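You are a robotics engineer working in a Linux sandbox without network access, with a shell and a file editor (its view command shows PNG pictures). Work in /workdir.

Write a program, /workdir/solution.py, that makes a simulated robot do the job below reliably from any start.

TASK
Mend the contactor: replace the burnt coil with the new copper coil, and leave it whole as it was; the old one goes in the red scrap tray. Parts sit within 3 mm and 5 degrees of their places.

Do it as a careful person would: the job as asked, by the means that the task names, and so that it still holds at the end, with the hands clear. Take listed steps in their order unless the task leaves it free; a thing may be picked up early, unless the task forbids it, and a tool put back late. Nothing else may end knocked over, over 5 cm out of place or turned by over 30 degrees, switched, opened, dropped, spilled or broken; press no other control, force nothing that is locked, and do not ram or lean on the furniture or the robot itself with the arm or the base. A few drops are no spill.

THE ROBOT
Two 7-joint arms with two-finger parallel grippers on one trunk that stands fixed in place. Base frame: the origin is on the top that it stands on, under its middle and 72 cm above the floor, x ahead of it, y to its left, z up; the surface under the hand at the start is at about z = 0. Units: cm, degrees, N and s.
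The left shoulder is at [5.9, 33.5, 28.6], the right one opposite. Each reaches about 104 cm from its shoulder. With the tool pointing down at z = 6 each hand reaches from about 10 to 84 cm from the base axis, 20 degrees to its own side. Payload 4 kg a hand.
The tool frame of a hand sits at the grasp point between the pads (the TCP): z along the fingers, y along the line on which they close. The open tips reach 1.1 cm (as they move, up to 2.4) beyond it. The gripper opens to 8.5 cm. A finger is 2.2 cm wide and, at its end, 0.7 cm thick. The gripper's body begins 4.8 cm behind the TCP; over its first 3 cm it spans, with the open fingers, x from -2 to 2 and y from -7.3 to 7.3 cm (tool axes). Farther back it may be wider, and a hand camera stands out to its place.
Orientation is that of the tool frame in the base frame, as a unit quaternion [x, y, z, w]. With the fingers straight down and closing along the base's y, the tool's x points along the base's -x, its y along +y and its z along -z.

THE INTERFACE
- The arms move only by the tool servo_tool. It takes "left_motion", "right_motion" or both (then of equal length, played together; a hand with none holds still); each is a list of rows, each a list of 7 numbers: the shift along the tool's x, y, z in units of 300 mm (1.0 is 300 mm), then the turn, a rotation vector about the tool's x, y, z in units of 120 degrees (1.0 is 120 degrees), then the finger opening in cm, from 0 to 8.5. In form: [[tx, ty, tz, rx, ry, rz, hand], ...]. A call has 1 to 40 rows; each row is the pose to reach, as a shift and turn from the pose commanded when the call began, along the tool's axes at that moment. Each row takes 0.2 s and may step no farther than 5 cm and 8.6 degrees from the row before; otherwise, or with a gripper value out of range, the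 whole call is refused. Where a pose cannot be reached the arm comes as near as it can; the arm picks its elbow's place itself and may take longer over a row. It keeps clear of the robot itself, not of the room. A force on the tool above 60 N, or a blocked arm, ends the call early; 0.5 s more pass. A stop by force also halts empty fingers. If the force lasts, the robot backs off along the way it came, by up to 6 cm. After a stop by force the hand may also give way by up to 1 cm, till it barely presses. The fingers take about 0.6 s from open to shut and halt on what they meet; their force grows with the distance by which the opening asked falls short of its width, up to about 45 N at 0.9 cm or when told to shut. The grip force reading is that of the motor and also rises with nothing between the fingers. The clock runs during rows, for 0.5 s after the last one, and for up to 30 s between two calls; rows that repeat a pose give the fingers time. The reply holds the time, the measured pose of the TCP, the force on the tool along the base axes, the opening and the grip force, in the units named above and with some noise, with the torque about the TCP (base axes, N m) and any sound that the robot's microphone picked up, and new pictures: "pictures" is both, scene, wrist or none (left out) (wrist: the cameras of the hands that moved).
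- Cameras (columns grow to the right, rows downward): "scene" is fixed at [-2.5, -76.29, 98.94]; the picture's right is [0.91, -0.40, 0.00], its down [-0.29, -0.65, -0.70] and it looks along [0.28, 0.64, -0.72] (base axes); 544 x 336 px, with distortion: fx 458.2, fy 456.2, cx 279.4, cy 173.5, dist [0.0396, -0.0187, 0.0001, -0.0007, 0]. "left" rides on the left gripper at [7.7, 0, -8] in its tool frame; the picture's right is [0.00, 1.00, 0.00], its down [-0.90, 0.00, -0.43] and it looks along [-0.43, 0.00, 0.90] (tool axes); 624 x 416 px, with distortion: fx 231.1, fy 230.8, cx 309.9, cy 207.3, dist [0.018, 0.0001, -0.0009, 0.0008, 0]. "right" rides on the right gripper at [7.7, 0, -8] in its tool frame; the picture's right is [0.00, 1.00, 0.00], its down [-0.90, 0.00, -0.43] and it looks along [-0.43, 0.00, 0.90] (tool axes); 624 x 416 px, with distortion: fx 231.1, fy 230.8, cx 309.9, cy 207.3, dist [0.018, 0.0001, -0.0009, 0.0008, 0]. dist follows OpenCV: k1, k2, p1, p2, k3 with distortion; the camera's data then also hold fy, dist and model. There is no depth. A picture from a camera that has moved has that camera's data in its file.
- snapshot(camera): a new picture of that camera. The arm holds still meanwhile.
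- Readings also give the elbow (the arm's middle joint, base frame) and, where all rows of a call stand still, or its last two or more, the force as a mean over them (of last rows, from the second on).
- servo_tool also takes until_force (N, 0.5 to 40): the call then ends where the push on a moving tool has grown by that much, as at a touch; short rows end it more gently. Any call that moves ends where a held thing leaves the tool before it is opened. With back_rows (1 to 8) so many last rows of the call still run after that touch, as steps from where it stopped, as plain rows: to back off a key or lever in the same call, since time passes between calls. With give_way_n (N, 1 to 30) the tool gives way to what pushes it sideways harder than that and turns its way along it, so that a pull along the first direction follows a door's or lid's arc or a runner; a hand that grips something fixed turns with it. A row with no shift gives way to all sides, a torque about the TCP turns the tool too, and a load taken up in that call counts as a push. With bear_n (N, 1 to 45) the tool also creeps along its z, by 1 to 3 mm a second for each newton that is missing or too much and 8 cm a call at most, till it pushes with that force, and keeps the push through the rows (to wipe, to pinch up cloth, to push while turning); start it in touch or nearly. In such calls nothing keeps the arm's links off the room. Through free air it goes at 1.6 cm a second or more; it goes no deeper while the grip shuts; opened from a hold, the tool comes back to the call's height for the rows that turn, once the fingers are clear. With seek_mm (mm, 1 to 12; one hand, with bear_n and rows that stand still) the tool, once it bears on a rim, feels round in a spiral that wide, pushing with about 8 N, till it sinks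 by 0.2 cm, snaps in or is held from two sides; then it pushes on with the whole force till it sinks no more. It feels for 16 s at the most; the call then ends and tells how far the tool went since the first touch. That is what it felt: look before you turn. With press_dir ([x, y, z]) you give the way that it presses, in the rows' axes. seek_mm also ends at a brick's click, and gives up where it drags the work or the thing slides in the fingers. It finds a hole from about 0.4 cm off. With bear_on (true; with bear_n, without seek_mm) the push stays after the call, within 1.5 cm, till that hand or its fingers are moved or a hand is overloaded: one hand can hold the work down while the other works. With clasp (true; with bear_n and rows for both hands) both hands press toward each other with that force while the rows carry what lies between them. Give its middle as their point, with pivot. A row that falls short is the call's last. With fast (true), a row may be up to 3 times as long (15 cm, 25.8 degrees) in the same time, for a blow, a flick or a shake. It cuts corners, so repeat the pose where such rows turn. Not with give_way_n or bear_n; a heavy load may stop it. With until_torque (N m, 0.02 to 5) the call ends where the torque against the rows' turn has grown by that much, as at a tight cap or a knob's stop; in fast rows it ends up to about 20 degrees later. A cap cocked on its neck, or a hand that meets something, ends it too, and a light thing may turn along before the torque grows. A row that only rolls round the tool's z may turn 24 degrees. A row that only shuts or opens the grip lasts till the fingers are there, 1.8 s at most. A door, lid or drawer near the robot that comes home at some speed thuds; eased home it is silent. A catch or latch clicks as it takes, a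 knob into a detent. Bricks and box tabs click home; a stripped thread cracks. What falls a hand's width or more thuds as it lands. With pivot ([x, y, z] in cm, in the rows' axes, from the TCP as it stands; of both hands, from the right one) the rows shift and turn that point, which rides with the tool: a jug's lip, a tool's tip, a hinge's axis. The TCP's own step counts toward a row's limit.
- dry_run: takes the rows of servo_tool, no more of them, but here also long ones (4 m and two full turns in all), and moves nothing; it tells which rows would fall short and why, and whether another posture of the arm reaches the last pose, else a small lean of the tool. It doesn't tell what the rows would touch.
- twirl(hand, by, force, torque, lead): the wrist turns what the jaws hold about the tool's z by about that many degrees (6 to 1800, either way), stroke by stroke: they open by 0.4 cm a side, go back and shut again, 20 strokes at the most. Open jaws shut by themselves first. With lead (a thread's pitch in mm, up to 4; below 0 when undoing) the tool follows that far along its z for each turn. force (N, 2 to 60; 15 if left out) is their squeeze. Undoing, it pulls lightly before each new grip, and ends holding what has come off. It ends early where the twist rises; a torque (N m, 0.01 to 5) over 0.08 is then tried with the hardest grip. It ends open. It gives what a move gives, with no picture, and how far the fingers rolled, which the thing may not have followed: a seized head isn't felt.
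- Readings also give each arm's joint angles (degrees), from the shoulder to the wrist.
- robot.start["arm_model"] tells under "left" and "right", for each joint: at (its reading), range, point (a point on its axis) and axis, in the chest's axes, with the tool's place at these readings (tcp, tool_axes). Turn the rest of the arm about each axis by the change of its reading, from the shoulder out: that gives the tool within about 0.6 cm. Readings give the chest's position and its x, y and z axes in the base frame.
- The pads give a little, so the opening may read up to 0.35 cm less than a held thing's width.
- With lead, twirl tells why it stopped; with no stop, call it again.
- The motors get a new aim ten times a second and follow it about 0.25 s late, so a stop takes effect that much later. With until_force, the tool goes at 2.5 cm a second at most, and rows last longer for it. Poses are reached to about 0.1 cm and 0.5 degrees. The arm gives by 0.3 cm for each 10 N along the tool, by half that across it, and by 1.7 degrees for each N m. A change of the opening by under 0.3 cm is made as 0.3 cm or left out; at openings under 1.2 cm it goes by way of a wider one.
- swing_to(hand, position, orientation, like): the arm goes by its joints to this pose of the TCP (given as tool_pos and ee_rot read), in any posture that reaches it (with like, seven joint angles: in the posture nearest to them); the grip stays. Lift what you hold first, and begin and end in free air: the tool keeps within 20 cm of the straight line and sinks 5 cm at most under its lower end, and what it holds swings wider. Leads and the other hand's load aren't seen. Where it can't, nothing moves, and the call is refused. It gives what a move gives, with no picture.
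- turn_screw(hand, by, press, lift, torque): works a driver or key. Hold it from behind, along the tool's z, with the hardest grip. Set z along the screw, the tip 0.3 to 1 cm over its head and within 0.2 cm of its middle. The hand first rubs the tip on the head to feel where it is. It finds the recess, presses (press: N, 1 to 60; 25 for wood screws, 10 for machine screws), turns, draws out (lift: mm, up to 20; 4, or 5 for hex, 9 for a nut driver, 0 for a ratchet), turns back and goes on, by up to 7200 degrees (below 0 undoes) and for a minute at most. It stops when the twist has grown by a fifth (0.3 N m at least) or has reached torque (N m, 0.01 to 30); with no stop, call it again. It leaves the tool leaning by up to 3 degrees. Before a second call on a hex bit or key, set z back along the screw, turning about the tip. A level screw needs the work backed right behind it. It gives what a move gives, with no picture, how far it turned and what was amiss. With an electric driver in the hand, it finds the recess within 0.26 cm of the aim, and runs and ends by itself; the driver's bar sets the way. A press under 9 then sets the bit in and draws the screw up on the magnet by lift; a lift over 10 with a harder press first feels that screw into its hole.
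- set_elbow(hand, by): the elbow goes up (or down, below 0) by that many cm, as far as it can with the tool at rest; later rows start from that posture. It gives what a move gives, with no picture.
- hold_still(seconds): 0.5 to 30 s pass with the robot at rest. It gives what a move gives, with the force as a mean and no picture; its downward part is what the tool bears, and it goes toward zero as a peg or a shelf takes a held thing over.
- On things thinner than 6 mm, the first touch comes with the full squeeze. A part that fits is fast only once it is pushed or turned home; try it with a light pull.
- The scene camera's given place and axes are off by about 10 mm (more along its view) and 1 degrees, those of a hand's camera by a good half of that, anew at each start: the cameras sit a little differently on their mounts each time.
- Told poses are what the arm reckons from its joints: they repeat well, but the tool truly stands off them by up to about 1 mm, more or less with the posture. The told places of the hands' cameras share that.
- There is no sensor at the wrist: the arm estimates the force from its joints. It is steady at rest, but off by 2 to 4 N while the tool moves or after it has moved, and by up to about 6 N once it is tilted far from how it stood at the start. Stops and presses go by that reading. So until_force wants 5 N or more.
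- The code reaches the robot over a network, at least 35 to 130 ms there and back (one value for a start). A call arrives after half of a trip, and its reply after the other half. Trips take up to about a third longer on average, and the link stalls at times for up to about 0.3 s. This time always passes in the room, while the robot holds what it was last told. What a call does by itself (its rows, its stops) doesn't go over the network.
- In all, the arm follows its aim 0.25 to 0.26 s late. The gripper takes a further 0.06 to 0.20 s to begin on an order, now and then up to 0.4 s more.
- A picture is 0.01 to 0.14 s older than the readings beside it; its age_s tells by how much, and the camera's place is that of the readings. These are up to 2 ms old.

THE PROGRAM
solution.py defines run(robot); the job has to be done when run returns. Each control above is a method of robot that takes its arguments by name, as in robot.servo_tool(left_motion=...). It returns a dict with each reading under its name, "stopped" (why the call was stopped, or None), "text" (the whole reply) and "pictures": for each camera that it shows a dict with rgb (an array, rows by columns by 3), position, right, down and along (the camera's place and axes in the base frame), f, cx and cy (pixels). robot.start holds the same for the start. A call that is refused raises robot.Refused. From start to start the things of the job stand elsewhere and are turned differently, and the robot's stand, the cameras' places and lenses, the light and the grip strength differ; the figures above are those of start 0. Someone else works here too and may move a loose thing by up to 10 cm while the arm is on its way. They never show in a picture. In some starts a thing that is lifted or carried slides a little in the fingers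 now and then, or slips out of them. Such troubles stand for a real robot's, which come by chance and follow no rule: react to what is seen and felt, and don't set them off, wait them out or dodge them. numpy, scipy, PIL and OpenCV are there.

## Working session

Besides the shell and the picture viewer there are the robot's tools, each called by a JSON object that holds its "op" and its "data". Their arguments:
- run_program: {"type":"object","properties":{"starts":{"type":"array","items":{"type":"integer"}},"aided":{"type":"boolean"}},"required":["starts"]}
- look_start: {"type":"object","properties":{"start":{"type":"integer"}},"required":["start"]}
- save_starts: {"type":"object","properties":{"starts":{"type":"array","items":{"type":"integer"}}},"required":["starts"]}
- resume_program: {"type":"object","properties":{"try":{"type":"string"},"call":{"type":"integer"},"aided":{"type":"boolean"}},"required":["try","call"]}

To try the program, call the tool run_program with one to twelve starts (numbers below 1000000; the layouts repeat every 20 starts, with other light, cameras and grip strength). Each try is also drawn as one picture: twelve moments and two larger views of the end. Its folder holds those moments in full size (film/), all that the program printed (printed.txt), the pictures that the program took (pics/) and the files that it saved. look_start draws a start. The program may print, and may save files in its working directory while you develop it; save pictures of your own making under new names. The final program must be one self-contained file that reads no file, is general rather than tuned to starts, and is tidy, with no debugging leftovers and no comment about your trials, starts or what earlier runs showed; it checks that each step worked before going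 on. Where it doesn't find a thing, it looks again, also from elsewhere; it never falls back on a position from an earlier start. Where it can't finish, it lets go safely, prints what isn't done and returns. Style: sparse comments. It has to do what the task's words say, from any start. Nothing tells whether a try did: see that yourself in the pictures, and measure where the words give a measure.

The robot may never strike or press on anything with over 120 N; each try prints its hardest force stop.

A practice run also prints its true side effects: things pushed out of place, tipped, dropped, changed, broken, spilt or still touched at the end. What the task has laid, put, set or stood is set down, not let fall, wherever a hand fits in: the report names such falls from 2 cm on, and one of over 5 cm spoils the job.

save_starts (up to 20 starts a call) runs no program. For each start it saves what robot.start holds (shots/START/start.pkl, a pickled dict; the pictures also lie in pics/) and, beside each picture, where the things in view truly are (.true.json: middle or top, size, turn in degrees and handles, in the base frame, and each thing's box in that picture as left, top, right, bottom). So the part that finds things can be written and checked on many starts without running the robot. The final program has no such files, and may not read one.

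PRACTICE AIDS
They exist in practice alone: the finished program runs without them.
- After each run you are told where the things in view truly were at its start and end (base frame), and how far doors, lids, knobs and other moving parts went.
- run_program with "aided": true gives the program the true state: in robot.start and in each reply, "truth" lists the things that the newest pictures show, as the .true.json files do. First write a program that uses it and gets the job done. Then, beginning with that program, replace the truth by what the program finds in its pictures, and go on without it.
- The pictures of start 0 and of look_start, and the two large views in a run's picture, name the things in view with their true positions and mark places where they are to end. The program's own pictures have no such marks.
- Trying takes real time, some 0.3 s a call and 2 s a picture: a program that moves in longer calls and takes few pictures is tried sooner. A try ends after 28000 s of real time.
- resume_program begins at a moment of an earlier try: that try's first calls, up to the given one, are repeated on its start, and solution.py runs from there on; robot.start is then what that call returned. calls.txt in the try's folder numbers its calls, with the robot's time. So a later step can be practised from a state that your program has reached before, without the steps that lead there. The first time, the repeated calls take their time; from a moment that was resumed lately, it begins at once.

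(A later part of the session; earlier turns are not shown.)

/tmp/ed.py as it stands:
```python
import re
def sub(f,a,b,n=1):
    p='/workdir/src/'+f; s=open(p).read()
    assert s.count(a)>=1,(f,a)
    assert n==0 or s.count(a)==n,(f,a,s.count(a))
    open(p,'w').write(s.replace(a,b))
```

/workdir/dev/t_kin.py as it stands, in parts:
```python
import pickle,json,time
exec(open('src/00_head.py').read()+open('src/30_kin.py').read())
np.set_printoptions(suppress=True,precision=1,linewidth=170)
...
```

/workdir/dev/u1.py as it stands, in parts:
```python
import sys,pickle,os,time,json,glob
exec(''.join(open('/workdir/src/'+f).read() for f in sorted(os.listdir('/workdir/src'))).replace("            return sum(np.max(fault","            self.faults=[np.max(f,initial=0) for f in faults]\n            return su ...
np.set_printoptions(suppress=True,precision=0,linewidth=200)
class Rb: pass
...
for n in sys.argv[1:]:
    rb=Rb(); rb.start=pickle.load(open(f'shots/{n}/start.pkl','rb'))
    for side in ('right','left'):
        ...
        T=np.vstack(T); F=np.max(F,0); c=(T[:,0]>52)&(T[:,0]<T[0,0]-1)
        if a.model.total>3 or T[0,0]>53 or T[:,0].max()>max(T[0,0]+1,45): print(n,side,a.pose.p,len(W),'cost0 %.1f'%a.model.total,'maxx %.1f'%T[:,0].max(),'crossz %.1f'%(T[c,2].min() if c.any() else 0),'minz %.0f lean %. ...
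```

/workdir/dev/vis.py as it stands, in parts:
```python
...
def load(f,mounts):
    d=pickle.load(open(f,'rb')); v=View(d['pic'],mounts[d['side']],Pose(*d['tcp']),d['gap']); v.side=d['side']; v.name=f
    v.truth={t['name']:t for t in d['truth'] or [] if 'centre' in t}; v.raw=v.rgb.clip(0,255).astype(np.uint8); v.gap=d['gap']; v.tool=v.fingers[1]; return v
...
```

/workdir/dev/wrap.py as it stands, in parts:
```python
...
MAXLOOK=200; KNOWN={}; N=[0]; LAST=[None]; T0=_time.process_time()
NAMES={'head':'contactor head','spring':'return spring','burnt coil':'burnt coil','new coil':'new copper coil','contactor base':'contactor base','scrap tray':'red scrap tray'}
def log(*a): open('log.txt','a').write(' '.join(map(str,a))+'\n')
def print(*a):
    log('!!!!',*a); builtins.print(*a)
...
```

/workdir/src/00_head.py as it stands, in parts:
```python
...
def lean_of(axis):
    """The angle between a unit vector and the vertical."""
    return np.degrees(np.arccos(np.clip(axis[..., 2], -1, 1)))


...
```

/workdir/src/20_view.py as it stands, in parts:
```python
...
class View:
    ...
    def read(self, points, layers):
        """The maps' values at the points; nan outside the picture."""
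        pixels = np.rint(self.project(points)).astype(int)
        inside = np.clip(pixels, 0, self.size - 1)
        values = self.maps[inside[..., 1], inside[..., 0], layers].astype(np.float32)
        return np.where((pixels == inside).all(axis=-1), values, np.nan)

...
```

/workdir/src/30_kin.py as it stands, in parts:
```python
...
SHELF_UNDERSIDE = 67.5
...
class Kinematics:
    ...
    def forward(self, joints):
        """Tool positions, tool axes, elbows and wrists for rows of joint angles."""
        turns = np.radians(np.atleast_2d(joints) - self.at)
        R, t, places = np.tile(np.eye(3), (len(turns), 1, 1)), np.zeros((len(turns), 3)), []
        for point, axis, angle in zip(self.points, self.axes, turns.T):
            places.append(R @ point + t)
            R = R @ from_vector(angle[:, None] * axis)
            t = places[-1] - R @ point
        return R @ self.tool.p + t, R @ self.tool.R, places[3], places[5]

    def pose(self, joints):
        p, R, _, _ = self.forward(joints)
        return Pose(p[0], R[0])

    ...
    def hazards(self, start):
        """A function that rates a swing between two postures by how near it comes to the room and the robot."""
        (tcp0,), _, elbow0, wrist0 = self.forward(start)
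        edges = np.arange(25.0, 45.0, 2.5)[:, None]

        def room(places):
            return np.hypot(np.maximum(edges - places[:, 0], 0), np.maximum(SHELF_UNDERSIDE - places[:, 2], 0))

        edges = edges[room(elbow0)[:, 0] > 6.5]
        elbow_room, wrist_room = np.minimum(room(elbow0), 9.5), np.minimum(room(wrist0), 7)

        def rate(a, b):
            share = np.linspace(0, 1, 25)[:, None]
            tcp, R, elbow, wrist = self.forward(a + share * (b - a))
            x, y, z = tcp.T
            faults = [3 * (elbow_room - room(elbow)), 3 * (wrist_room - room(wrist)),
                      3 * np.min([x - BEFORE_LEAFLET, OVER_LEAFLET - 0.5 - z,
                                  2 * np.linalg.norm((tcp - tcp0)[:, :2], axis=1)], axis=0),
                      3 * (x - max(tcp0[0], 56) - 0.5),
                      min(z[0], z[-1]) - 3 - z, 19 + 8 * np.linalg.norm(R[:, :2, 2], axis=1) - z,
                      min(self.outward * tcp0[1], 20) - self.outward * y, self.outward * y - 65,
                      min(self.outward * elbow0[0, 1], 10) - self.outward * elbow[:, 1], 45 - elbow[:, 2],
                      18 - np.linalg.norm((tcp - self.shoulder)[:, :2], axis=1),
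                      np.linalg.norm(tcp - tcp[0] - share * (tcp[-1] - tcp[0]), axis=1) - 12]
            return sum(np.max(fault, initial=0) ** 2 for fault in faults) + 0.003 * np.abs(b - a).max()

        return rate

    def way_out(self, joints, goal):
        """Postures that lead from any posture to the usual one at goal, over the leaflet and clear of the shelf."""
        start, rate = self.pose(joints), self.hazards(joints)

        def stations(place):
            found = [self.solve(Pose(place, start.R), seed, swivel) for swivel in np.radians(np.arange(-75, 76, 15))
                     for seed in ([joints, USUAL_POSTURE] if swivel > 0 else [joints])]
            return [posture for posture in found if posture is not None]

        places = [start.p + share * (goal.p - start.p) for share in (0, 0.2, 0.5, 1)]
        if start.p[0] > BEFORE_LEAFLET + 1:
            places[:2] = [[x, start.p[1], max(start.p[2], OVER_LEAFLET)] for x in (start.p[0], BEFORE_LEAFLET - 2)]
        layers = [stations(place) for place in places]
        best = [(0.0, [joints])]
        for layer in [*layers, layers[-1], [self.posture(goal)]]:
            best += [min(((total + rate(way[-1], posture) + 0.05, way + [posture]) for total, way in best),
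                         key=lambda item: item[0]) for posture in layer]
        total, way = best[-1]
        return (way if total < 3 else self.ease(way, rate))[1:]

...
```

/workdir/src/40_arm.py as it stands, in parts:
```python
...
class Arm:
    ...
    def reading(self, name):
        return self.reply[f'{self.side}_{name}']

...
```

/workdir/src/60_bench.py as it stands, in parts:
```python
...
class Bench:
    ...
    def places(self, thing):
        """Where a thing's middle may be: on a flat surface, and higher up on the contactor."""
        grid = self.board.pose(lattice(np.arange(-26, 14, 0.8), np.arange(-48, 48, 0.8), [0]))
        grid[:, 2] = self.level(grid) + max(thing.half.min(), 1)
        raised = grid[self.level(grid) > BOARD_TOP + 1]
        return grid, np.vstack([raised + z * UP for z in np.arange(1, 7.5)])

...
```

View /workdir/v/a.png

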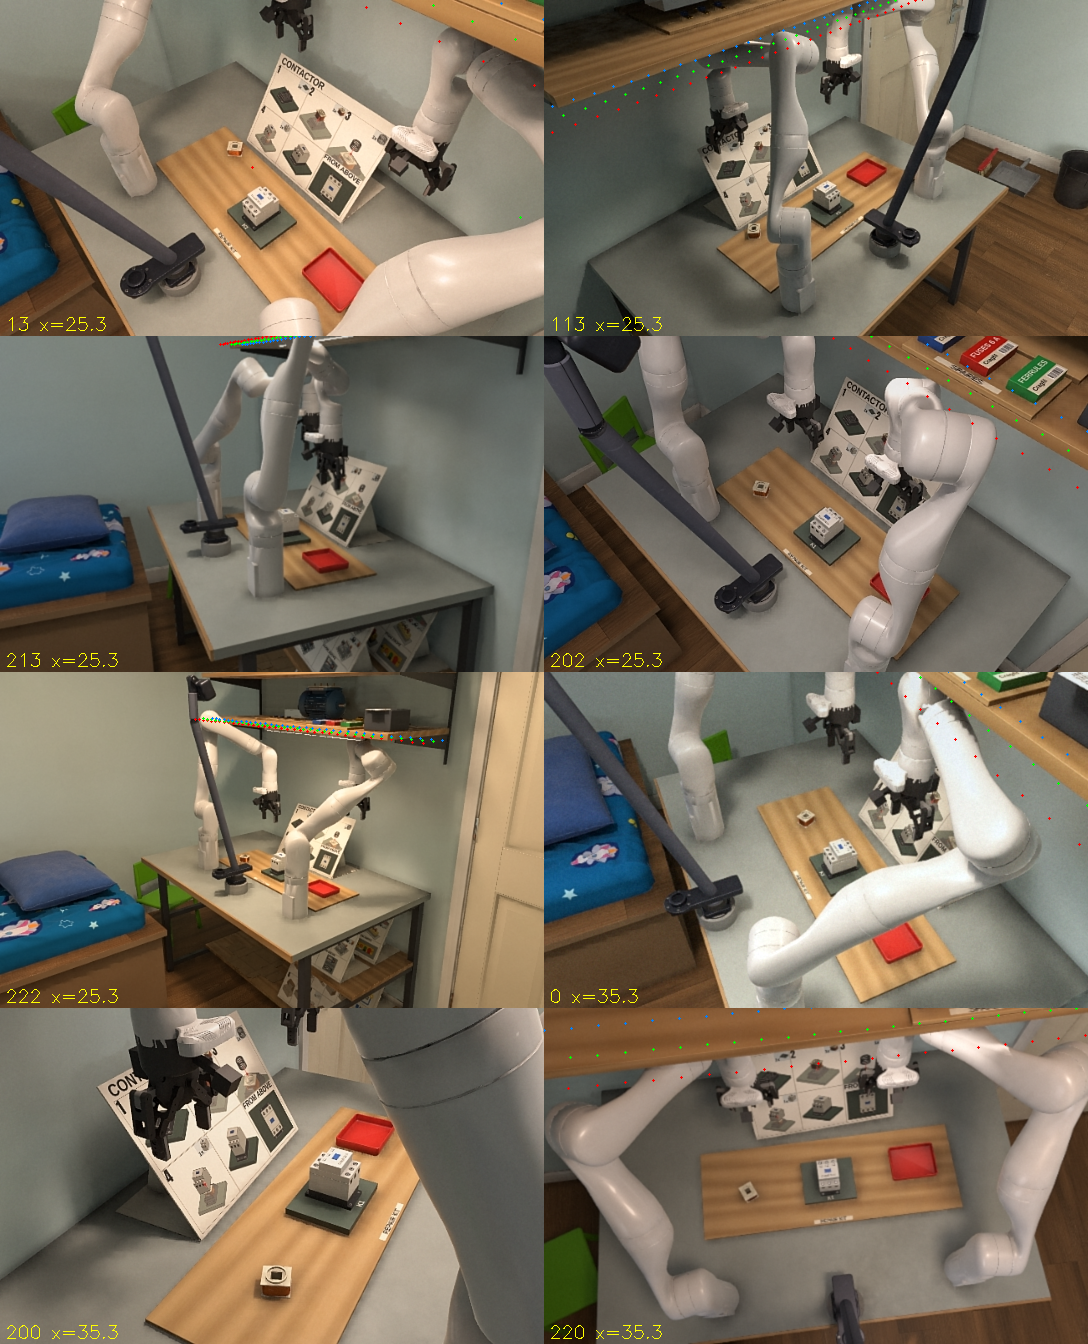

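```bash
cd /workdir; cp -r src src_bak4; cat > /tmp/e.py <<'E'
exec(open('/tmp/ed.py').read())
sub('30_kin.py','''        edges = np.arange(25.0, 45.0, 2.5)[:, None]

        def room(places):
            return np.hypot(np.maximum(edges - places[:, 0], 0), np.maximum(SHELF_UNDERSIDE - places[:, 2], 0))

        edges = edges[room(elbow0)[:, 0] > 6.5]
        elbow_room, wrist_room = np.minimum(room(elbow0), 9.5), np.minimum(room(wrist0), 7)
''','''        edges = np.arange(25.0, 45.0, 1.5)[:, None, None]

        def room(elbow, wrist):
            """The distances of the elbow and of the forearm from a shelf that ends at each of the edges."""
            x, _, z = (elbow + np.linspace(0, 1, 16)[:, None, None] * (wrist - elbow)).T
            distances = np.hypot(np.maximum(edges - x, 0), np.maximum(SHELF_UNDERSIDE - z, 0))
            return np.stack([distances[..., 0], distances.min(axis=-1)], axis=-1)

        edges = edges[(room(elbow0, wrist0)[:, 0] > [6.5, 3.0]).all(axis=1)]
        least_room = np.minimum(room(elbow0, wrist0), [9.5, 7.5])
''')
sub('30_kin.py','''[3 * (elbow_room - room(elbow)), 3 * (wrist_room - room(wrist)),''','''[3 * (least_room - room(elbow, wrist)),''')
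E
python3 /tmp/e.py; cat > dev/u4.py <<'E'
import sys,pickle,os,time,json,glob
src=sys.argv[1]
exec(''.join(open(f'/workdir/{src}/'+f).read() for f in sorted(os.listdir('/workdir/'+src))).replace("            return sum(np.max(fault","            self.faults=[np.max(f,initial=0) for f in faults]\n            return sum(np.max(fault").replace("        total, way = best[-1]\n","        total, way = best[-1]; self.total=total\n"))
np.set_printoptions(suppress=True,precision=0,linewidth=200)
class Rb: pass
CX={}
for f in glob.glob('shots/*/pics/*true.json'):
    for x in json.load(open(f))['things']:
        if x['name']=='contactor base': CX[int(f.split('/')[1])%20]=x['centre'][0]
NM='shelf leaf wall sink low inward outw elbin elblow close stray'.split()
for n in sys.argv[2:]:
    rb=Rb(); rb.start=pickle.load(open(f'shots/{n}/start.pkl','rb'))
    for side in ('right','left'):
        a=Arm(rb,side); q=np.array(a.reading('joint angles')); t=time.time(); W=a.model.way_out(q,a.doorstep); t=time.time()-t; rate=a.model.hazards(q)
        T=[];F=[];L=[];D=[]
        for p,r in zip([q]+W,W):
            s=np.linspace(0,1,40)[:,None]; tcp,R,e,w=a.model.forward(p+s*(r-p)); T.append(tcp); L.append(lean_of(-R[:,:,2]).max()); rate(p,r); F.append(a.model.faults)
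            x,_,z=(e+np.linspace(0,1,30)[:,None,None]*(w-e)).T; D.append(np.hypot(np.maximum(CX[int(n)%20]+1.5-x,0),np.maximum(67.5-z,0)))
        D=np.vstack(D); T=np.vstack(T); F=np.max(F,0); c=(T[:,0]>52)&(T[:,0]<T[0,0]-1)
        if D.min()<7.3 or D[:,0].min()<8.5 or a.model.total>3: print(n,side,'cx',CX[int(n)%20],a.pose.p,len(W),'fore %.1f->%.1f elb %.1f->%.1f'%(D[0].min(),D.min(),D[0,0],D[:,0].min()),'cost0 %.1f'%a.model.total,'crossz %.1f'%(T[c,2].min() if c.any() else 0),'minz %.0f lean %.0f'%(T[:,2].min(),max(L)),{k:round(float(v),1) for k,v in zip(NM,F) if v>.7} if len(F)==len(NM) else '','%.0fs'%t,flush=True)
E
S=$(ls shots | sort -n); (python3 dev/u4.py src_bak4 $S > /tmp/old.txt &  python3 dev/u4.py src $S > /tmp/new.txt; wait); echo OLD; cut -c1-90 /tmp/old.txt; echo NEW; cat /tmp/new.txt
```

```text
OLD
0 right cx 35.3 [ 43. -16.  31.] 1 fore 5.9->5.9 elb 11.8->11.8 cost0 0.2 crossz 0.0 minz 
0 left cx 35.3 [43. 17. 29.] 2 fore 5.3->5.3 elb 18.5->18.5 cost0 0.4 crossz 0.0 minz 22 l
1 right cx 35.3 [ 52. -16.  23.] 2 fore 6.5->6.5 elb 8.7->8.7 cost0 0.3 crossz 0.0 minz 22
1 left cx 35.3 [50. 22. 25.] 2 fore 5.8->5.8 elb 12.0->12.0 cost0 0.3 crossz 0.0 minz 22 l
2 right cx 25.3 [ 34. -16.  26.] 2 fore 5.6->5.6 elb 15.3->12.4 cost0 0.4 crossz 0.0 minz 
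2 left cx 25.3 [43. 17. 26.] 2 fore 10.4->4.9 elb 17.1->16.1 cost0 1.1 crossz 0.0 minz 22 
3 right cx 30.3 [ 44. -14.  23.] 2 fore 5.0->5.0 elb 9.0->9.0 cost0 0.4 crossz 0.0 minz 22
3 left cx 30.3 [55. 31. 27.] 4 fore 5.5->2.6 elb 7.5->7.5 cost0 1.4 crossz 29.3 minz 22 le
4 right cx 30.3 [ 44. -13.  23.] 2 fore 5.0->5.0 elb 8.6->8.6 cost0 0.4 crossz 0.0 minz 22
4 left cx 30.3 [46. 28. 26.] 1 fore 5.6->5.6 elb 9.6->9.6 cost0 0.2 crossz 0.0 minz 22 lea
5 right cx 35.3 [ 45. -11.  27.] 2 fore 5.5->5.5 elb 14.4->14.4 cost0 0.4 crossz 0.0 minz 
6 right cx 25.3 [ 39. -25.  32.] 3 fore 4.4->4.2 elb 14.9->12.2 cost0 1.0 crossz 0.0 minz 
6 left cx 25.3 [37.  6. 23.] 2 fore 4.3->4.1 elb 8.1->8.0 cost0 0.6 crossz 0.0 minz 21 lea
7 right cx 30.3 [46. -2. 23.] 3 fore 5.6->5.6 elb 7.9->7.9 cost0 0.6 crossz 0.0 minz 21 le
7 left cx 30.3 [40. 37. 31.] 3 fore 4.8->4.8 elb 18.5->18.5 cost0 1.0 crossz 0.0 minz 21 l
8 right cx 30.3 [ 43. -16.  26.] 2 fore 4.5->4.5 elb 12.5->12.5 cost0 0.4 crossz 0.0 minz 
8 left cx 30.3 [51. 18. 23.] 1 fore 7.0->7.0 elb 7.0->7.0 cost0 0.2 crossz 0.0 minz 22 lea
9 right cx 30.3 [45. -8. 23.] 3 fore 4.8->4.8 elb 7.6->7.6 cost0 0.5 crossz 0.0 minz 22 le
9 left cx 30.3 [51. 37. 29.] 3 fore 4.1->2.7 elb 8.4->8.4 cost0 1.4 crossz 0.0 minz 22 lea
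10 left cx 35.3 [52. 50. 29.] 3 fore 4.4->3.8 elb 10.0->10.0 cost0 1.3 crossz 0.0 minz 21 
11 left cx 35.3 [53. 46. 23.] 3 fore 6.9->6.8 elb 8.6->8.6 cost0 1.5 crossz 0.0 minz 21 le
12 right cx 25.3 [38.  1. 23.] 4 fore 5.0->5.0 elb 8.1->8.1 cost0 0.6 crossz 0.0 minz 21 l
13 right cx 25.3 [ 49. -24.  23.] 1 fore 8.1->8.1 elb 8.1->8.1 cost0 0.2 crossz 0.0 minz 2
13 left cx 25.3 [57. 25. 31.] 2 fore 5.6->5.6 elb 8.5->8.5 cost0 0.3 crossz 29.3 minz 22 l
14 left cx 35.3 [56. 40. 23.] 4 fore 7.5->3.7 elb 9.0->9.0 cost0 2.3 crossz 29.4 minz 21 l
15 right cx 35.3 [37. -5. 31.] 4 fore 5.6->5.6 elb 20.8->20.8 cost0 0.6 crossz 0.0 minz 22
15 left cx 35.3 [48. 49. 23.] 3 fore 6.6->6.6 elb 12.0->12.0 cost0 1.4 crossz 0.0 minz 20 
16 right cx 30.3 [45. -9. 23.] 3 fore 4.8->4.8 elb 7.8->7.8 cost0 0.5 crossz 0.0 minz 21 l
16 left cx 30.3 [48. 31. 23.] 4 fore 7.4->6.6 elb 10.2->10.2 cost0 1.6 crossz 0.0 minz 21 
17 right cx 30.3 [ 36. -10.  28.] 2 fore 5.6->5.6 elb 17.0->16.6 cost0 0.5 crossz 0.0 minz
17 left cx 30.3 [42. 20. 26.] 2 fore 5.0->5.0 elb 14.2->14.2 cost0 0.4 crossz 0.0 minz 22 
18 right cx 30.3 [ 41. -21.  27.] 2 fore 4.8->4.8 elb 15.0->15.0 cost0 0.4 crossz 0.0 minz
18 left cx 30.3 [42. 20. 29.] 3 fore 6.0->6.0 elb 7.2->7.2 cost0 1.0 crossz 0.0 minz 21 le
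19 right cx 25.3 [ 36. -10.  23.] 2 fore 4.8->4.7 elb 10.0->9.9 cost0 0.5 crossz 0.0 minz 
19 left cx 25.3 [33. 18. 26.] 2 fore 5.9->5.9 elb 17.4->13.3 cost0 0.4 crossz 0.0 minz 22 
102 right cx 25.3 [ 36. -12.  31.] 3 fore 5.5->5.5 elb 9.4->9.4 cost0 1.3 crossz 0.0 minz 
102 left cx 25.3 [59. 24. 27.] 3 fore 7.2->7.1 elb 7.2->7.2 cost0 0.9 crossz 29.0 minz 22 
104 left cx 30.3 [40. 22. 29.] 3 fore 7.1->7.1 elb 8.8->8.8 cost0 1.3 crossz 0.0 minz 21 l
106 right cx 25.3 [ 43. -33.  32.] 3 fore 4.7->4.7 elb 9.6->9.6 cost0 2.0 crossz 0.0 minz 
106 left cx 25.3 [52. 17. 23.] 1 fore 7.4->7.4 elb 7.4->7.4 cost0 0.2 crossz 0.0 minz 22 l
111 left cx 35.3 [43. 39. 32.] 3 fore 4.2->4.2 elb 20.1->20.1 cost0 1.0 crossz 0.0 minz 21
113 right cx 25.3 [ 40. -22.  31.] 3 fore 5.3->5.3 elb 10.0->10.0 cost0 1.3 crossz 0.0 min
113 left cx 25.3 [51. 18. 26.] 4 fore 4.9->3.2 elb 7.0->7.0 cost0 1.7 crossz 0.0 minz 21 l
122 right cx 25.3 [ 35. -14.  23.] 2 fore 5.6->5.6 elb 12.0->12.0 cost0 0.5 crossz 0.0 min
122 left cx 25.3 [34. 16. 27.] 2 fore 4.9->4.9 elb 16.7->12.6 cost0 0.4 crossz 0.0 minz 22
162 left cx 25.3 [48. 26. 28.] 1 fore 7.5->7.5 elb 7.5->7.5 cost0 0.2 crossz 0.0 minz 22 l
182 right cx 25.3 [ 35. -13.  27.] 2 fore 4.2->4.2 elb 14.1->13.4 cost0 0.5 crossz 0.0 min
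182 left cx 25.3 [50. 21. 23.] 1 fore 7.0->7.0 elb 7.0->7.0 cost0 0.2 crossz 0.0 minz 22 l
200 right cx 35.3 [ 54. -23.  23.] 1 fore 7.3->7.3 elb 8.9->8.9 cost0 0.3 crossz 0.0 minz 
200 left cx 35.3 [50. 22. 23.] 2 fore 6.6->6.6 elb 11.6->11.6 cost0 0.3 crossz 0.0 minz 22
201 right cx 35.3 [ 43. -16.  29.] 2 fore 5.0->5.0 elb 17.0->17.0 cost0 0.4 crossz 0.0 min
202 right cx 25.3 [ 35. -12.  23.] 2 fore 5.2->5.2 elb 11.2->11.1 cost0 0.5 crossz 0.0 min
202 left cx 25.3 [33. 18. 23.] 2 fore 7.0->6.9 elb 15.7->12.5 cost0 0.4 crossz 0.0 minz 21
203 right cx 30.3 [ 44. -13.  27.] 4 fore 4.4->4.4 elb 15.0->15.0 cost0 0.6 crossz 0.0 min
203 left cx 30.3 [42. 18. 29.] 6 fore 4.7->4.7 elb 19.9->19.9 cost0 316.0 crossz 0.0 minz 
204 right cx 30.3 [ 44. -14.  23.] 2 fore 5.0->5.0 elb 9.3->9.3 cost0 0.4 crossz 0.0 minz 
204 left cx 30.3 [42. 19. 26.] 2 fore 4.9->4.9 elb 12.8->12.8 cost0 0.4 crossz 0.0 minz 22
205 right cx 35.3 [45. -8. 26.] 2 fore 6.0->6.0 elb 12.9->12.9 cost0 0.4 crossz 0.0 minz 2
205 left cx 35.3 [46. 29. 30.] 2 fore 5.0->5.0 elb 16.4->16.4 cost0 0.3 crossz 0.0 minz 22
206 left cx 25.3 [54.  9. 32.] 1 fore 4.4->4.4 elb 9.1->9.1 cost0 0.3 crossz 30.6 minz 22 
207 right cx 30.3 [37. -4. 29.] 4 fore 4.8->4.8 elb 15.2->15.2 cost0 0.6 crossz 0.0 minz 2
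207 left cx 30.3 [51. 38. 31.] 4 fore 6.0->4.9 elb 7.7->7.7 cost0 1.7 crossz 0.0 minz 20 l
208 right cx 30.3 [ 49. -24.  30.] 3 fore 7.0->7.0 elb 9.5->9.5 cost0 1.3 crossz 0.0 minz 
208 left cx 30.3 [44. 14. 23.] 2 fore 5.0->5.0 elb 9.1->9.1 cost0 0.4 crossz 0.0 minz 22 l
209 right cx 30.3 [ 44. -15.  28.] 1 fore 6.9->6.9 elb 6.9->6.9 cost0 0.2 crossz 0.0 minz 
209 left cx 30.3 [52. 35. 23.] 4 fore 5.2->4.9 elb 7.3->7.3 cost0 1.5 crossz 0.0 minz 20 l
210 left cx 35.3 [45. 42. 26.] 3 fore 6.3->6.3 elb 16.4->16.4 cost0 1.4 crossz 0.0 minz 20
211 right cx 35.3 [38.  2. 31.] 4 fore 5.6->5.6 elb 20.1->20.1 cost0 0.7 crossz 0.0 minz 2
211 left cx 35.3 [48. 51. 23.] 3 fore 6.6->6.6 elb 10.5->10.5 cost0 1.4 crossz 0.0 minz 20
212 right cx 25.3 [37.  5. 29.] 3 fore 5.0->3.9 elb 15.2->13.2 cost0 1.0 crossz 0.0 minz 2
212 left cx 25.3 [27. 37. 31.] 2 fore 5.1->5.1 elb 22.4->18.9 cost0 1.0 crossz 0.0 minz 22
213 right cx 25.3 [ 35. -15.  23.] 2 fore 5.7->5.7 elb 12.4->12.4 cost0 0.4 crossz 0.0 min
213 left cx 25.3 [43. 17. 28.] 3 fore 8.2->5.4 elb 16.5->16.2 cost0 1.1 crossz 0.0 minz 22
214 right cx 35.3 [ 45. -10.  27.] 2 fore 5.6->5.6 elb 14.2->14.2 cost0 0.4 crossz 0.0 min
214 left cx 35.3 [46. 29. 27.] 2 fore 5.8->5.8 elb 19.0->19.0 cost0 0.4 crossz 0.0 minz 22
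215 left cx 35.3 [46. 35. 28.] 3 fore 5.4->5.4 elb 20.0->20.0 cost0 1.4 crossz 0.0 minz 22
216 right cx 30.3 [ 43. -15.  23.] 2 fore 5.2->5.2 elb 9.9->9.9 cost0 0.4 crossz 0.0 minz 
216 left cx 30.3 [55. 31. 26.] 4 fore 5.0->2.6 elb 7.2->7.2 cost0 1.5 crossz 29.3 minz 22 
217 right cx 30.3 [ 44. -12.  23.] 2 fore 4.8->4.8 elb 8.3->8.2 cost0 0.4 crossz 0.0 minz 
217 left cx 30.3 [46. 29. 32.] 3 fore 4.2->4.2 elb 9.9->9.9 cost0 1.3 crossz 0.0 minz 21 l
218 right cx 30.3 [ 42. -18.  25.] 2 fore 4.9->4.9 elb 11.6->11.6 cost0 0.3 crossz 0.0 min
218 left cx 30.3 [49. 24. 23.] 2 fore 4.3->4.3 elb 9.5->9.5 cost0 0.4 crossz 0.0 minz 21 l
219 right cx 25.3 [37. -5. 23.] 4 fore 4.7->4.7 elb 9.1->9.1 cost0 0.6 crossz 0.0 minz 21 
220 right cx 35.3 [ 52. -17.  23.] 2 fore 6.5->6.5 elb 9.1->9.1 cost0 0.3 crossz 0.0 minz 
220 left cx 35.3 [52. 17. 23.] 2 fore 6.8->6.8 elb 8.5->8.5 cost0 0.3 crossz 0.0 minz 22 l
221 left cx 35.3 [49. 24. 26.] 2 fore 5.3->5.3 elb 15.4->15.4 cost0 0.4 crossz 0.0 minz 22
222 right cx 25.3 [ 50. -22.  31.] 3 fore 5.7->5.7 elb 9.3->9.3 cost0 1.3 crossz 0.0 minz 
222 left cx 25.3 [33. 18. 23.] 2 fore 7.0->7.0 elb 15.6->13.0 cost0 0.4 crossz 0.0 minz 21
223 right cx 30.3 [ 45. -11.  26.] 2 fore 4.2->4.2 elb 10.8->10.8 cost0 0.4 crossz 0.0 min
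223 left cx 30.3 [38. 26. 31.] 3 fore 4.7->4.3 elb 12.5->12.5 cost0 1.0 crossz 0.0 minz 22
224 right cx 30.3 [37. -8. 31.] 3 fore 4.6->4.6 elb 24.4->16.8 cost0 0.8 crossz 0.0 minz 2
224 left cx 30.3 [50. 21. 23.] 1 fore 6.4->6.4 elb 6.4->6.4 cost0 0.2 crossz 0.0 minz 22 l
225 left cx 35.3 [52. 42. 23.] 3 fore 7.2->6.9 elb 9.5->9.5 cost0 1.5 crossz 0.0 minz 21 l
226 right cx 25.3 [ 43. -33.  28.] 1 fore 7.2->7.2 elb 8.6->8.6 cost0 0.1 crossz 0.0 minz 
227 right cx 30.3 [46. -5. 26.] 2 fore 4.4->4.1 elb 8.3->8.3 cost0 0.5 crossz 0.0 minz 21 
228 right cx 30.3 [ 43. -16.  23.] 2 fore 5.3->5.3 elb 10.2->10.2 cost0 0.4 crossz 0.0 min
228 left cx 30.3 [51. 19. 23.] 1 fore 6.4->6.4 elb 6.4->6.4 cost0 0.2 crossz 0.0 minz 22 l
229 right cx 30.3 [ 44. -13.  23.] 2 fore 4.9->4.9 elb 8.4->8.4 cost0 0.4 crossz 0.0 minz 
229 left cx 30.3 [52. 30. 23.] 1 fore 6.5->6.5 elb 7.1->7.1 cost0 0.2 crossz 0.0 minz 21 l
231 left cx 35.3 [43. 46. 30.] 3 fore 4.7->4.7 elb 18.2->18.2 cost0 1.4 crossz 0.0 minz 22
232 right cx 25.3 [38.  0. 23.] 4 fore 5.0->5.0 elb 8.1->8.1 cost0 0.6 crossz 0.0 minz 21 
232 left cx 25.3 [45. 51. 31.] 3 fore 5.5->5.5 elb 14.4->14.4 cost0 1.4 crossz 0.0 minz 21
233 right cx 25.3 [ 34. -16.  27.] 2 fore 4.8->4.8 elb 15.4->12.5 cost0 0.4 crossz 0.0 min
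233 left cx 25.3 [33. 18. 23.] 2 fore 6.8->6.8 elb 15.1->12.5 cost0 0.4 crossz 0.0 minz 21
234 right cx 35.3 [38. -3. 30.] 4 fore 5.6->5.6 elb 20.5->20.5 cost0 0.6 crossz 0.0 minz 2
234 left cx 35.3 [57. 39. 25.] 5 fore 7.4->5.8 elb 9.0->9.0 cost0 2.2 crossz 29.6 minz 21 
235 left cx 35.3 [46. 46. 23.] 3 fore 7.1->7.1 elb 14.1->14.1 cost0 1.4 crossz 0.0 minz 21
236 right cx 30.3 [ 45. -10.  23.] 3 fore 4.9->4.9 elb 8.4->8.4 cost0 0.5 crossz 0.0 minz 
236 left cx 30.3 [45. 31. 23.] 1 fore 7.1->7.1 elb 11.2->11.2 cost0 0.2 crossz 0.0 minz 22
237 right cx 30.3 [ 43. -17.  27.] 2 fore 4.4->4.4 elb 12.9->12.9 cost0 0.4 crossz 0.0 min
237 left cx 30.3 [49. 33. 23.] 1 fore 7.2->7.2 elb 9.5->9.5 cost0 0.2 crossz 0.0 minz 22 l
238 right cx 30.3 [ 49. -23.  26.] 4 fore 6.1->6.0 elb 12.6->12.6 cost0 1.7 crossz 0.0 min
238 left cx 30.3 [50. 22. 23.] 2 fore 4.2->4.2 elb 8.4->8.4 cost0 0.4 crossz 0.0 minz 21 l
239 right cx 25.3 [37. -8. 23.] 3 fore 4.7->4.7 elb 9.7->9.7 cost0 0.6 crossz 0.0 minz 22 
239 left cx 25.3 [44. 32. 27.] 3 fore 8.1->6.1 elb 9.2->9.2 cost0 1.3 crossz 0.0 minz 21 l
NEW
0 right cx 35.3 [ 43. -16.  31.] 1 fore 5.9->5.9 elb 11.8->11.8 cost0 0.2 crossz 0.0 minz 22 lean 2 {} 1s
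0 left cx 35.3 [43. 17. 29.] 2 fore 5.3->5.3 elb 18.5->15.6 cost0 0.4 crossz 0.0 minz 22 lean 9 {} 1s
1 right cx 35.3 [ 52. -16.  23.] 2 fore 6.5->6.5 elb 8.7->8.7 cost0 0.3 crossz 0.0 minz 22 lean 5 {} 1s
1 left cx 35.3 [50. 22. 25.] 2 fore 5.8->5.8 elb 12.0->12.0 cost0 0.3 crossz 0.0 minz 22 lean 12 {} 1s
2 right cx 25.3 [ 34. -16.  26.] 2 fore 5.6->5.6 elb 15.3->12.4 cost0 0.4 crossz 0.0 minz 22 lean 5 {} 1s
3 right cx 30.3 [ 44. -14.  23.] 2 fore 5.0->5.0 elb 9.0->9.0 cost0 0.4 crossz 0.0 minz 22 lean 7 {} 2s
3 left cx 30.3 [55. 31. 27.] 10 fore 5.5->5.5 elb 7.5->7.5 cost0 12.2 crossz 29.0 minz 21 lean 26 {'shelf': 1.0, 'leaf': 0.9, 'sink': 0.7} 2s
4 right cx 30.3 [ 44. -13.  23.] 2 fore 5.0->5.0 elb 8.6->8.6 cost0 0.4 crossz 0.0 minz 22 lean 8 {} 1s
4 left cx 30.3 [46. 28. 26.] 1 fore 5.6->5.6 elb 9.6->9.6 cost0 0.2 crossz 0.0 minz 22 lean 9 {} 1s
5 right cx 35.3 [ 45. -11.  27.] 2 fore 5.5->5.5 elb 14.4->14.4 cost0 0.4 crossz 0.0 minz 22 lean 8 {} 1s
6 right cx 25.3 [ 39. -25.  32.] 3 fore 4.4->4.4 elb 14.9->14.9 cost0 1.1 crossz 0.0 minz 22 lean 16 {} 1s
6 left cx 25.3 [37.  6. 23.] 3 fore 4.3->4.3 elb 8.1->8.1 cost0 0.6 crossz 0.0 minz 21 lean 12 {} 2s
7 right cx 30.3 [46. -2. 23.] 3 fore 5.6->5.6 elb 7.9->7.9 cost0 0.6 crossz 0.0 minz 21 lean 9 {} 1s
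7 left cx 30.3 [40. 37. 31.] 3 fore 4.8->4.8 elb 18.5->18.5 cost0 0.9 crossz 0.0 minz 21 lean 33 {} 1s
8 right cx 30.3 [ 43. -16.  26.] 2 fore 4.5->4.5 elb 12.5->12.4 cost0 0.4 crossz 0.0 minz 22 lean 7 {} 1s
8 left cx 30.3 [51. 18. 23.] 1 fore 7.0->7.0 elb 7.0->7.0 cost0 0.2 crossz 0.0 minz 22 lean 10 {} 1s
9 right cx 30.3 [45. -8. 23.] 3 fore 4.8->4.8 elb 7.6->7.6 cost0 0.5 crossz 0.0 minz 22 lean 8 {} 1s
9 left cx 30.3 [51. 37. 29.] 4 fore 4.1->4.1 elb 8.4->8.4 cost0 1.7 crossz 0.0 minz 20 lean 10 {} 1s
10 left cx 35.3 [52. 50. 29.] 3 fore 4.4->4.3 elb 10.0->10.0 cost0 1.4 crossz 0.0 minz 21 lean 18 {} 1s
11 left cx 35.3 [53. 46. 23.] 4 fore 6.9->6.9 elb 8.6->8.6 cost0 2.1 crossz 0.0 minz 21 lean 21 {} 1s
12 right cx 25.3 [38.  1. 23.] 4 fore 5.0->5.0 elb 8.1->8.1 cost0 0.6 crossz 0.0 minz 21 lean 11 {} 1s
13 right cx 25.3 [ 49. -24.  23.] 1 fore 8.1->8.1 elb 8.1->8.1 cost0 0.2 crossz 0.0 minz 22 lean 6 {} 1s
13 left cx 25.3 [57. 25. 31.] 2 fore 5.6->5.6 elb 8.5->8.5 cost0 0.3 crossz 29.3 minz 22 lean 3 {} 1s
14 left cx 35.3 [56. 40. 23.] 12 fore 7.5->7.2 elb 9.0->9.0 cost0 17.3 crossz 28.5 minz 21 lean 21 {'shelf': 0.8, 'leaf': 2.2} 2s
15 right cx 35.3 [37. -5. 31.] 2 fore 5.6->5.6 elb 20.8->17.6 cost0 0.5 crossz 0.0 minz 22 lean 6 {} 1s
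15 left cx 35.3 [48. 49. 23.] 3 fore 6.6->6.6 elb 12.0->12.0 cost0 1.4 crossz 0.0 minz 20 lean 10 {} 1s
16 right cx 30.3 [45. -9. 23.] 3 fore 4.8->4.8 elb 7.8->7.8 cost0 0.5 crossz 0.0 minz 21 lean 5 {} 1s
17 right cx 30.3 [ 36. -10.  28.] 2 fore 5.6->5.6 elb 17.0->16.6 cost0 0.5 crossz 0.0 minz 22 lean 9 {} 1s
17 left cx 30.3 [42. 20. 26.] 2 fore 5.0->5.0 elb 14.2->14.1 cost0 0.4 crossz 0.0 minz 22 lean 6 {} 1s
18 right cx 30.3 [ 41. -21.  27.] 2 fore 4.8->4.8 elb 15.0->15.0 cost0 0.4 crossz 0.0 minz 22 lean 6 {} 2s
18 left cx 30.3 [42. 20. 29.] 3 fore 6.0->6.0 elb 7.2->7.2 cost0 1.0 crossz 0.0 minz 21 lean 33 {} 1s
19 right cx 25.3 [ 36. -10.  23.] 2 fore 4.8->4.7 elb 10.0->9.9 cost0 0.5 crossz 0.0 minz 22 lean 11 {} 2s
19 left cx 25.3 [33. 18. 26.] 2 fore 5.9->5.9 elb 17.4->13.3 cost0 0.4 crossz 0.0 minz 22 lean 7 {} 2s
102 right cx 25.3 [ 36. -12.  31.] 3 fore 5.5->5.5 elb 9.4->9.4 cost0 1.3 crossz 0.0 minz 21 lean 38 {} 1s
102 left cx 25.3 [59. 24. 27.] 6 fore 7.2->7.2 elb 7.2->7.2 cost0 6.4 crossz 29.0 minz 22 lean 5 {'leaf': 1.1} 3s
104 left cx 30.3 [40. 22. 29.] 3 fore 7.1->7.1 elb 8.8->8.8 cost0 1.3 crossz 0.0 minz 21 lean 38 {} 1s
106 right cx 25.3 [ 43. -33.  32.] 3 fore 4.7->4.7 elb 9.6->9.6 cost0 2.0 crossz 0.0 minz 22 lean 17 {} 1s
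106 left cx 25.3 [52. 17. 23.] 1 fore 7.4->7.4 elb 7.4->7.4 cost0 0.2 crossz 0.0 minz 22 lean 10 {} 1s
111 left cx 35.3 [43. 39. 32.] 3 fore 4.2->4.2 elb 20.1->20.1 cost0 1.1 crossz 0.0 minz 21 lean 27 {} 1s
113 right cx 25.3 [ 40. -22.  31.] 3 fore 5.3->5.3 elb 10.0->10.0 cost0 1.3 crossz 0.0 minz 21 lean 38 {} 1s
113 left cx 25.3 [51. 18. 26.] 5 fore 4.9->4.9 elb 7.0->7.0 cost0 1.8 crossz 0.0 minz 21 lean 16 {} 1s
122 right cx 25.3 [ 35. -14.  23.] 2 fore 5.6->5.6 elb 12.0->12.0 cost0 0.5 crossz 0.0 minz 22 lean 9 {} 2s
122 left cx 25.3 [34. 16. 27.] 2 fore 4.9->4.9 elb 16.7->12.6 cost0 0.4 crossz 0.0 minz 22 lean 7 {} 1s
162 left cx 25.3 [48. 26. 28.] 1 fore 7.5->7.5 elb 7.5->7.5 cost0 0.2 crossz 0.0 minz 22 lean 5 {} 1s
182 right cx 25.3 [ 35. -13.  27.] 2 fore 4.2->4.2 elb 14.1->13.4 cost0 0.5 crossz 0.0 minz 22 lean 8 {} 2s
182 left cx 25.3 [50. 21. 23.] 1 fore 7.0->7.0 elb 7.0->7.0 cost0 0.2 crossz 0.0 minz 22 lean 8 {} 2s
200 right cx 35.3 [ 54. -23.  23.] 1 fore 7.3->7.3 elb 8.9->8.9 cost0 0.3 crossz 0.0 minz 21 lean 13 {} 1s
200 left cx 35.3 [50. 22. 23.] 2 fore 6.6->6.6 elb 11.6->11.6 cost0 0.3 crossz 0.0 minz 22 lean 5 {} 1s
201 right cx 35.3 [ 43. -16.  29.] 2 fore 5.0->5.0 elb 17.0->15.6 cost0 0.3 crossz 0.0 minz 22 lean 5 {} 1s
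202 right cx 25.3 [ 35. -12.  23.] 2 fore 5.2->5.2 elb 11.2->11.1 cost0 0.5 crossz 0.0 minz 22 lean 10 {} 1s
202 left cx 25.3 [33. 18. 23.] 3 fore 7.0->7.0 elb 15.7->11.4 cost0 0.5 crossz 0.0 minz 22 lean 3 {} 1s
203 right cx 30.3 [ 44. -13.  27.] 2 fore 4.4->4.4 elb 15.0->13.9 cost0 0.5 crossz 0.0 minz 22 lean 13 {} 1s
203 left cx 30.3 [42. 18. 29.] 6 fore 4.7->4.7 elb 19.9->19.9 cost0 267.9 crossz 0.0 minz 22 lean 74 {} 1s
204 right cx 30.3 [ 44. -14.  23.] 2 fore 5.0->5.0 elb 9.3->9.3 cost0 0.4 crossz 0.0 minz 22 lean 7 {} 1s
204 left cx 30.3 [42. 19. 26.] 2 fore 4.9->4.9 elb 12.8->12.8 cost0 0.4 crossz 0.0 minz 22 lean 7 {} 1s
205 right cx 35.3 [45. -8. 26.] 2 fore 6.0->6.0 elb 12.9->12.9 cost0 0.4 crossz 0.0 minz 21 lean 15 {} 1s
205 left cx 35.3 [46. 29. 30.] 2 fore 5.0->5.0 elb 16.4->16.4 cost0 0.3 crossz 0.0 minz 22 lean 6 {} 1s
206 left cx 25.3 [54.  9. 32.] 1 fore 4.4->4.4 elb 9.1->9.1 cost0 0.3 crossz 30.6 minz 22 lean 9 {} 1s
207 right cx 30.3 [37. -4. 29.] 2 fore 4.8->4.8 elb 15.2->14.2 cost0 0.5 crossz 0.0 minz 22 lean 11 {} 1s
207 left cx 30.3 [51. 38. 31.] 8 fore 6.0->6.0 elb 7.7->7.7 cost0 43.7 crossz 0.0 minz 20 lean 25 {'shelf': 1.0} 1s
208 right cx 30.3 [ 49. -24.  30.] 3 fore 7.0->7.0 elb 9.5->9.5 cost0 1.3 crossz 0.0 minz 21 lean 38 {} 1s
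208 left cx 30.3 [44. 14. 23.] 2 fore 5.0->5.0 elb 9.1->9.1 cost0 0.4 crossz 0.0 minz 22 lean 7 {} 1s
209 right cx 30.3 [ 44. -15.  28.] 1 fore 6.9->6.9 elb 6.9->6.9 cost0 0.2 crossz 0.0 minz 22 lean 5 {} 1s
209 left cx 30.3 [52. 35. 23.] 4 fore 5.2->5.2 elb 7.3->7.3 cost0 1.6 crossz 0.0 minz 21 lean 17 {} 1s
210 left cx 35.3 [45. 42. 26.] 3 fore 6.3->6.3 elb 16.4->16.4 cost0 1.4 crossz 0.0 minz 20 lean 9 {} 1s
211 right cx 35.3 [38.  2. 31.] 4 fore 5.6->5.6 elb 20.1->19.3 cost0 0.7 crossz 0.0 minz 22 lean 10 {} 1s
211 left cx 35.3 [48. 51. 23.] 3 fore 6.6->6.6 elb 10.5->10.5 cost0 1.4 crossz 0.0 minz 20 lean 10 {} 1s
212 right cx 25.3 [37.  5. 29.] 4 fore 5.0->5.0 elb 15.2->13.4 cost0 1.3 crossz 0.0 minz 20 lean 10 {} 2s
212 left cx 25.3 [27. 37. 31.] 2 fore 5.1->5.1 elb 22.4->18.9 cost0 1.0 crossz 0.0 minz 22 lean 17 {} 1s
213 right cx 25.3 [ 35. -15.  23.] 2 fore 5.7->5.7 elb 12.4->12.4 cost0 0.4 crossz 0.0 minz 22 lean 9 {} 1s
214 right cx 35.3 [ 45. -10.  27.] 2 fore 5.6->5.6 elb 14.2->14.2 cost0 0.4 crossz 0.0 minz 22 lean 14 {} 1s
214 left cx 35.3 [46. 29. 27.] 2 fore 5.8->5.8 elb 19.0->17.8 cost0 0.4 crossz 0.0 minz 22 lean 10 {} 1s
215 left cx 35.3 [46. 35. 28.] 2 fore 5.4->5.4 elb 20.0->19.7 cost0 1.3 crossz 0.0 minz 22 lean 13 {} 1s
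216 right cx 30.3 [ 43. -15.  23.] 2 fore 5.2->5.2 elb 9.9->9.9 cost0 0.4 crossz 0.0 minz 22 lean 7 {} 2s
216 left cx 30.3 [55. 31. 26.] 10 fore 5.0->5.0 elb 7.2->7.2 cost0 18.7 crossz 29.2 minz 21 lean 16 {'shelf': 0.8, 'leaf': 1.8} 2s
217 right cx 30.3 [ 44. -12.  23.] 2 fore 4.8->4.8 elb 8.3->8.2 cost0 0.4 crossz 0.0 minz 22 lean 8 {} 1s
217 left cx 30.3 [46. 29. 32.] 3 fore 4.2->4.2 elb 9.9->9.9 cost0 1.3 crossz 0.0 minz 21 lean 38 {} 1s
218 right cx 30.3 [ 42. -18.  25.] 2 fore 4.9->4.9 elb 11.6->11.6 cost0 0.3 crossz 0.0 minz 22 lean 7 {} 1s
218 left cx 30.3 [49. 24. 23.] 2 fore 4.3->4.3 elb 9.5->9.5 cost0 0.4 crossz 0.0 minz 21 lean 8 {} 1s
219 right cx 25.3 [37. -5. 23.] 4 fore 4.7->4.7 elb 9.1->9.1 cost0 0.6 crossz 0.0 minz 21 lean 9 {} 1s
220 right cx 35.3 [ 52. -17.  23.] 2 fore 6.5->6.5 elb 9.1->9.1 cost0 0.3 crossz 0.0 minz 22 lean 5 {} 1s
220 left cx 35.3 [52. 17. 23.] 2 fore 6.8->6.8 elb 8.5->8.5 cost0 0.3 crossz 0.0 minz 22 lean 7 {} 1s
221 left cx 35.3 [49. 24. 26.] 2 fore 5.3->5.3 elb 15.4->15.4 cost0 0.4 crossz 0.0 minz 22 lean 8 {} 1s
222 right cx 25.3 [ 50. -22.  31.] 3 fore 5.7->5.7 elb 9.3->9.3 cost0 1.3 crossz 0.0 minz 21 lean 38 {} 1s
222 left cx 25.3 [33. 18. 23.] 3 fore 7.0->7.0 elb 15.6->11.4 cost0 0.4 crossz 0.0 minz 22 lean 9 {} 1s
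223 right cx 30.3 [ 45. -11.  26.] 2 fore 4.2->4.2 elb 10.8->10.8 cost0 0.5 crossz 0.0 minz 21 lean 14 {} 2s
223 left cx 30.3 [38. 26. 31.] 3 fore 4.7->4.7 elb 12.5->12.5 cost0 1.0 crossz 0.0 minz 21 lean 33 {} 1s
224 right cx 30.3 [37. -8. 31.] 3 fore 4.6->4.6 elb 24.4->16.8 cost0 0.8 crossz 0.0 minz 22 lean 9 {} 1s
224 left cx 30.3 [50. 21. 23.] 1 fore 6.4->6.4 elb 6.4->6.4 cost0 0.2 crossz 0.0 minz 22 lean 9 {} 1s
225 left cx 35.3 [52. 42. 23.] 5 fore 7.2->7.2 elb 9.5->9.5 cost0 1.7 crossz 0.0 minz 21 lean 11 {} 1s
226 right cx 25.3 [ 43. -33.  28.] 1 fore 7.2->7.2 elb 8.6->8.6 cost0 0.1 crossz 0.0 minz 22 lean 4 {} 1s
227 right cx 30.3 [46. -5. 26.] 3 fore 4.4->4.4 elb 8.3->8.3 cost0 0.6 crossz 0.0 minz 22 lean 8 {} 1s
228 right cx 30.3 [ 43. -16.  23.] 2 fore 5.3->5.3 elb 10.2->10.2 cost0 0.4 crossz 0.0 minz 22 lean 7 {} 1s
228 left cx 30.3 [51. 19. 23.] 1 fore 6.4->6.4 elb 6.4->6.4 cost0 0.2 crossz 0.0 minz 22 lean 10 {} 1s
229 right cx 30.3 [ 44. -13.  23.] 2 fore 4.9->4.9 elb 8.4->8.4 cost0 0.4 crossz 0.0 minz 22 lean 8 {} 1s
229 left cx 30.3 [52. 30. 23.] 1 fore 6.5->6.5 elb 7.1->7.1 cost0 0.2 crossz 0.0 minz 21 lean 11 {} 1s
231 left cx 35.3 [43. 46. 30.] 3 fore 4.7->4.7 elb 18.2->18.2 cost0 1.4 crossz 0.0 minz 21 lean 10 {} 1s
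232 right cx 25.3 [38.  0. 23.] 4 fore 5.0->5.0 elb 8.1->8.1 cost0 0.6 crossz 0.0 minz 21 lean 11 {} 2s
232 left cx 25.3 [45. 51. 31.] 3 fore 5.5->5.5 elb 14.4->14.4 cost0 1.4 crossz 0.0 minz 21 lean 38 {} 1s
233 right cx 25.3 [ 34. -16.  27.] 2 fore 4.8->4.8 elb 15.4->12.5 cost0 0.4 crossz 0.0 minz 22 lean 5 {} 2s
233 left cx 25.3 [33. 18. 23.] 3 fore 6.8->6.8 elb 15.1->11.2 cost0 0.4 crossz 0.0 minz 22 lean 3 {} 2s
234 right cx 35.3 [38. -3. 30.] 2 fore 5.6->5.6 elb 20.5->16.8 cost0 0.5 crossz 0.0 minz 22 lean 6 {} 1s
234 left cx 35.3 [57. 39. 25.] 12 fore 7.4->7.0 elb 9.0->9.0 cost0 8.8 crossz 29.1 minz 21 lean 16 {'shelf': 1.4} 1s
235 left cx 35.3 [46. 46. 23.] 3 fore 7.1->7.1 elb 14.1->14.1 cost0 1.4 crossz 0.0 minz 21 lean 8 {} 1s
236 right cx 30.3 [ 45. -10.  23.] 3 fore 4.9->4.9 elb 8.4->8.4 cost0 0.5 crossz 0.0 minz 22 lean 8 {} 1s
236 left cx 30.3 [45. 31. 23.] 1 fore 7.1->7.1 elb 11.2->11.2 cost0 0.2 crossz 0.0 minz 22 lean 8 {} 1s
237 right cx 30.3 [ 43. -17.  27.] 2 fore 4.4->4.4 elb 12.9->12.8 cost0 0.4 crossz 0.0 minz 22 lean 7 {} 1s
237 left cx 30.3 [49. 33. 23.] 1 fore 7.2->7.2 elb 9.5->9.5 cost0 0.2 crossz 0.0 minz 22 lean 9 {} 2s
238 right cx 30.3 [ 49. -23.  26.] 5 fore 6.1->6.1 elb 12.6->12.6 cost0 1.8 crossz 0.0 minz 21 lean 10 {} 1s
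238 left cx 30.3 [50. 22. 23.] 2 fore 4.2->4.2 elb 8.4->8.4 cost0 0.4 crossz 0.0 minz 21 lean 8 {} 1s
239 right cx 25.3 [37. -8. 23.] 3 fore 4.7->4.7 elb 9.7->9.7 cost0 0.6 crossz 0.0 minz 22 lean 11 {} 1s
```

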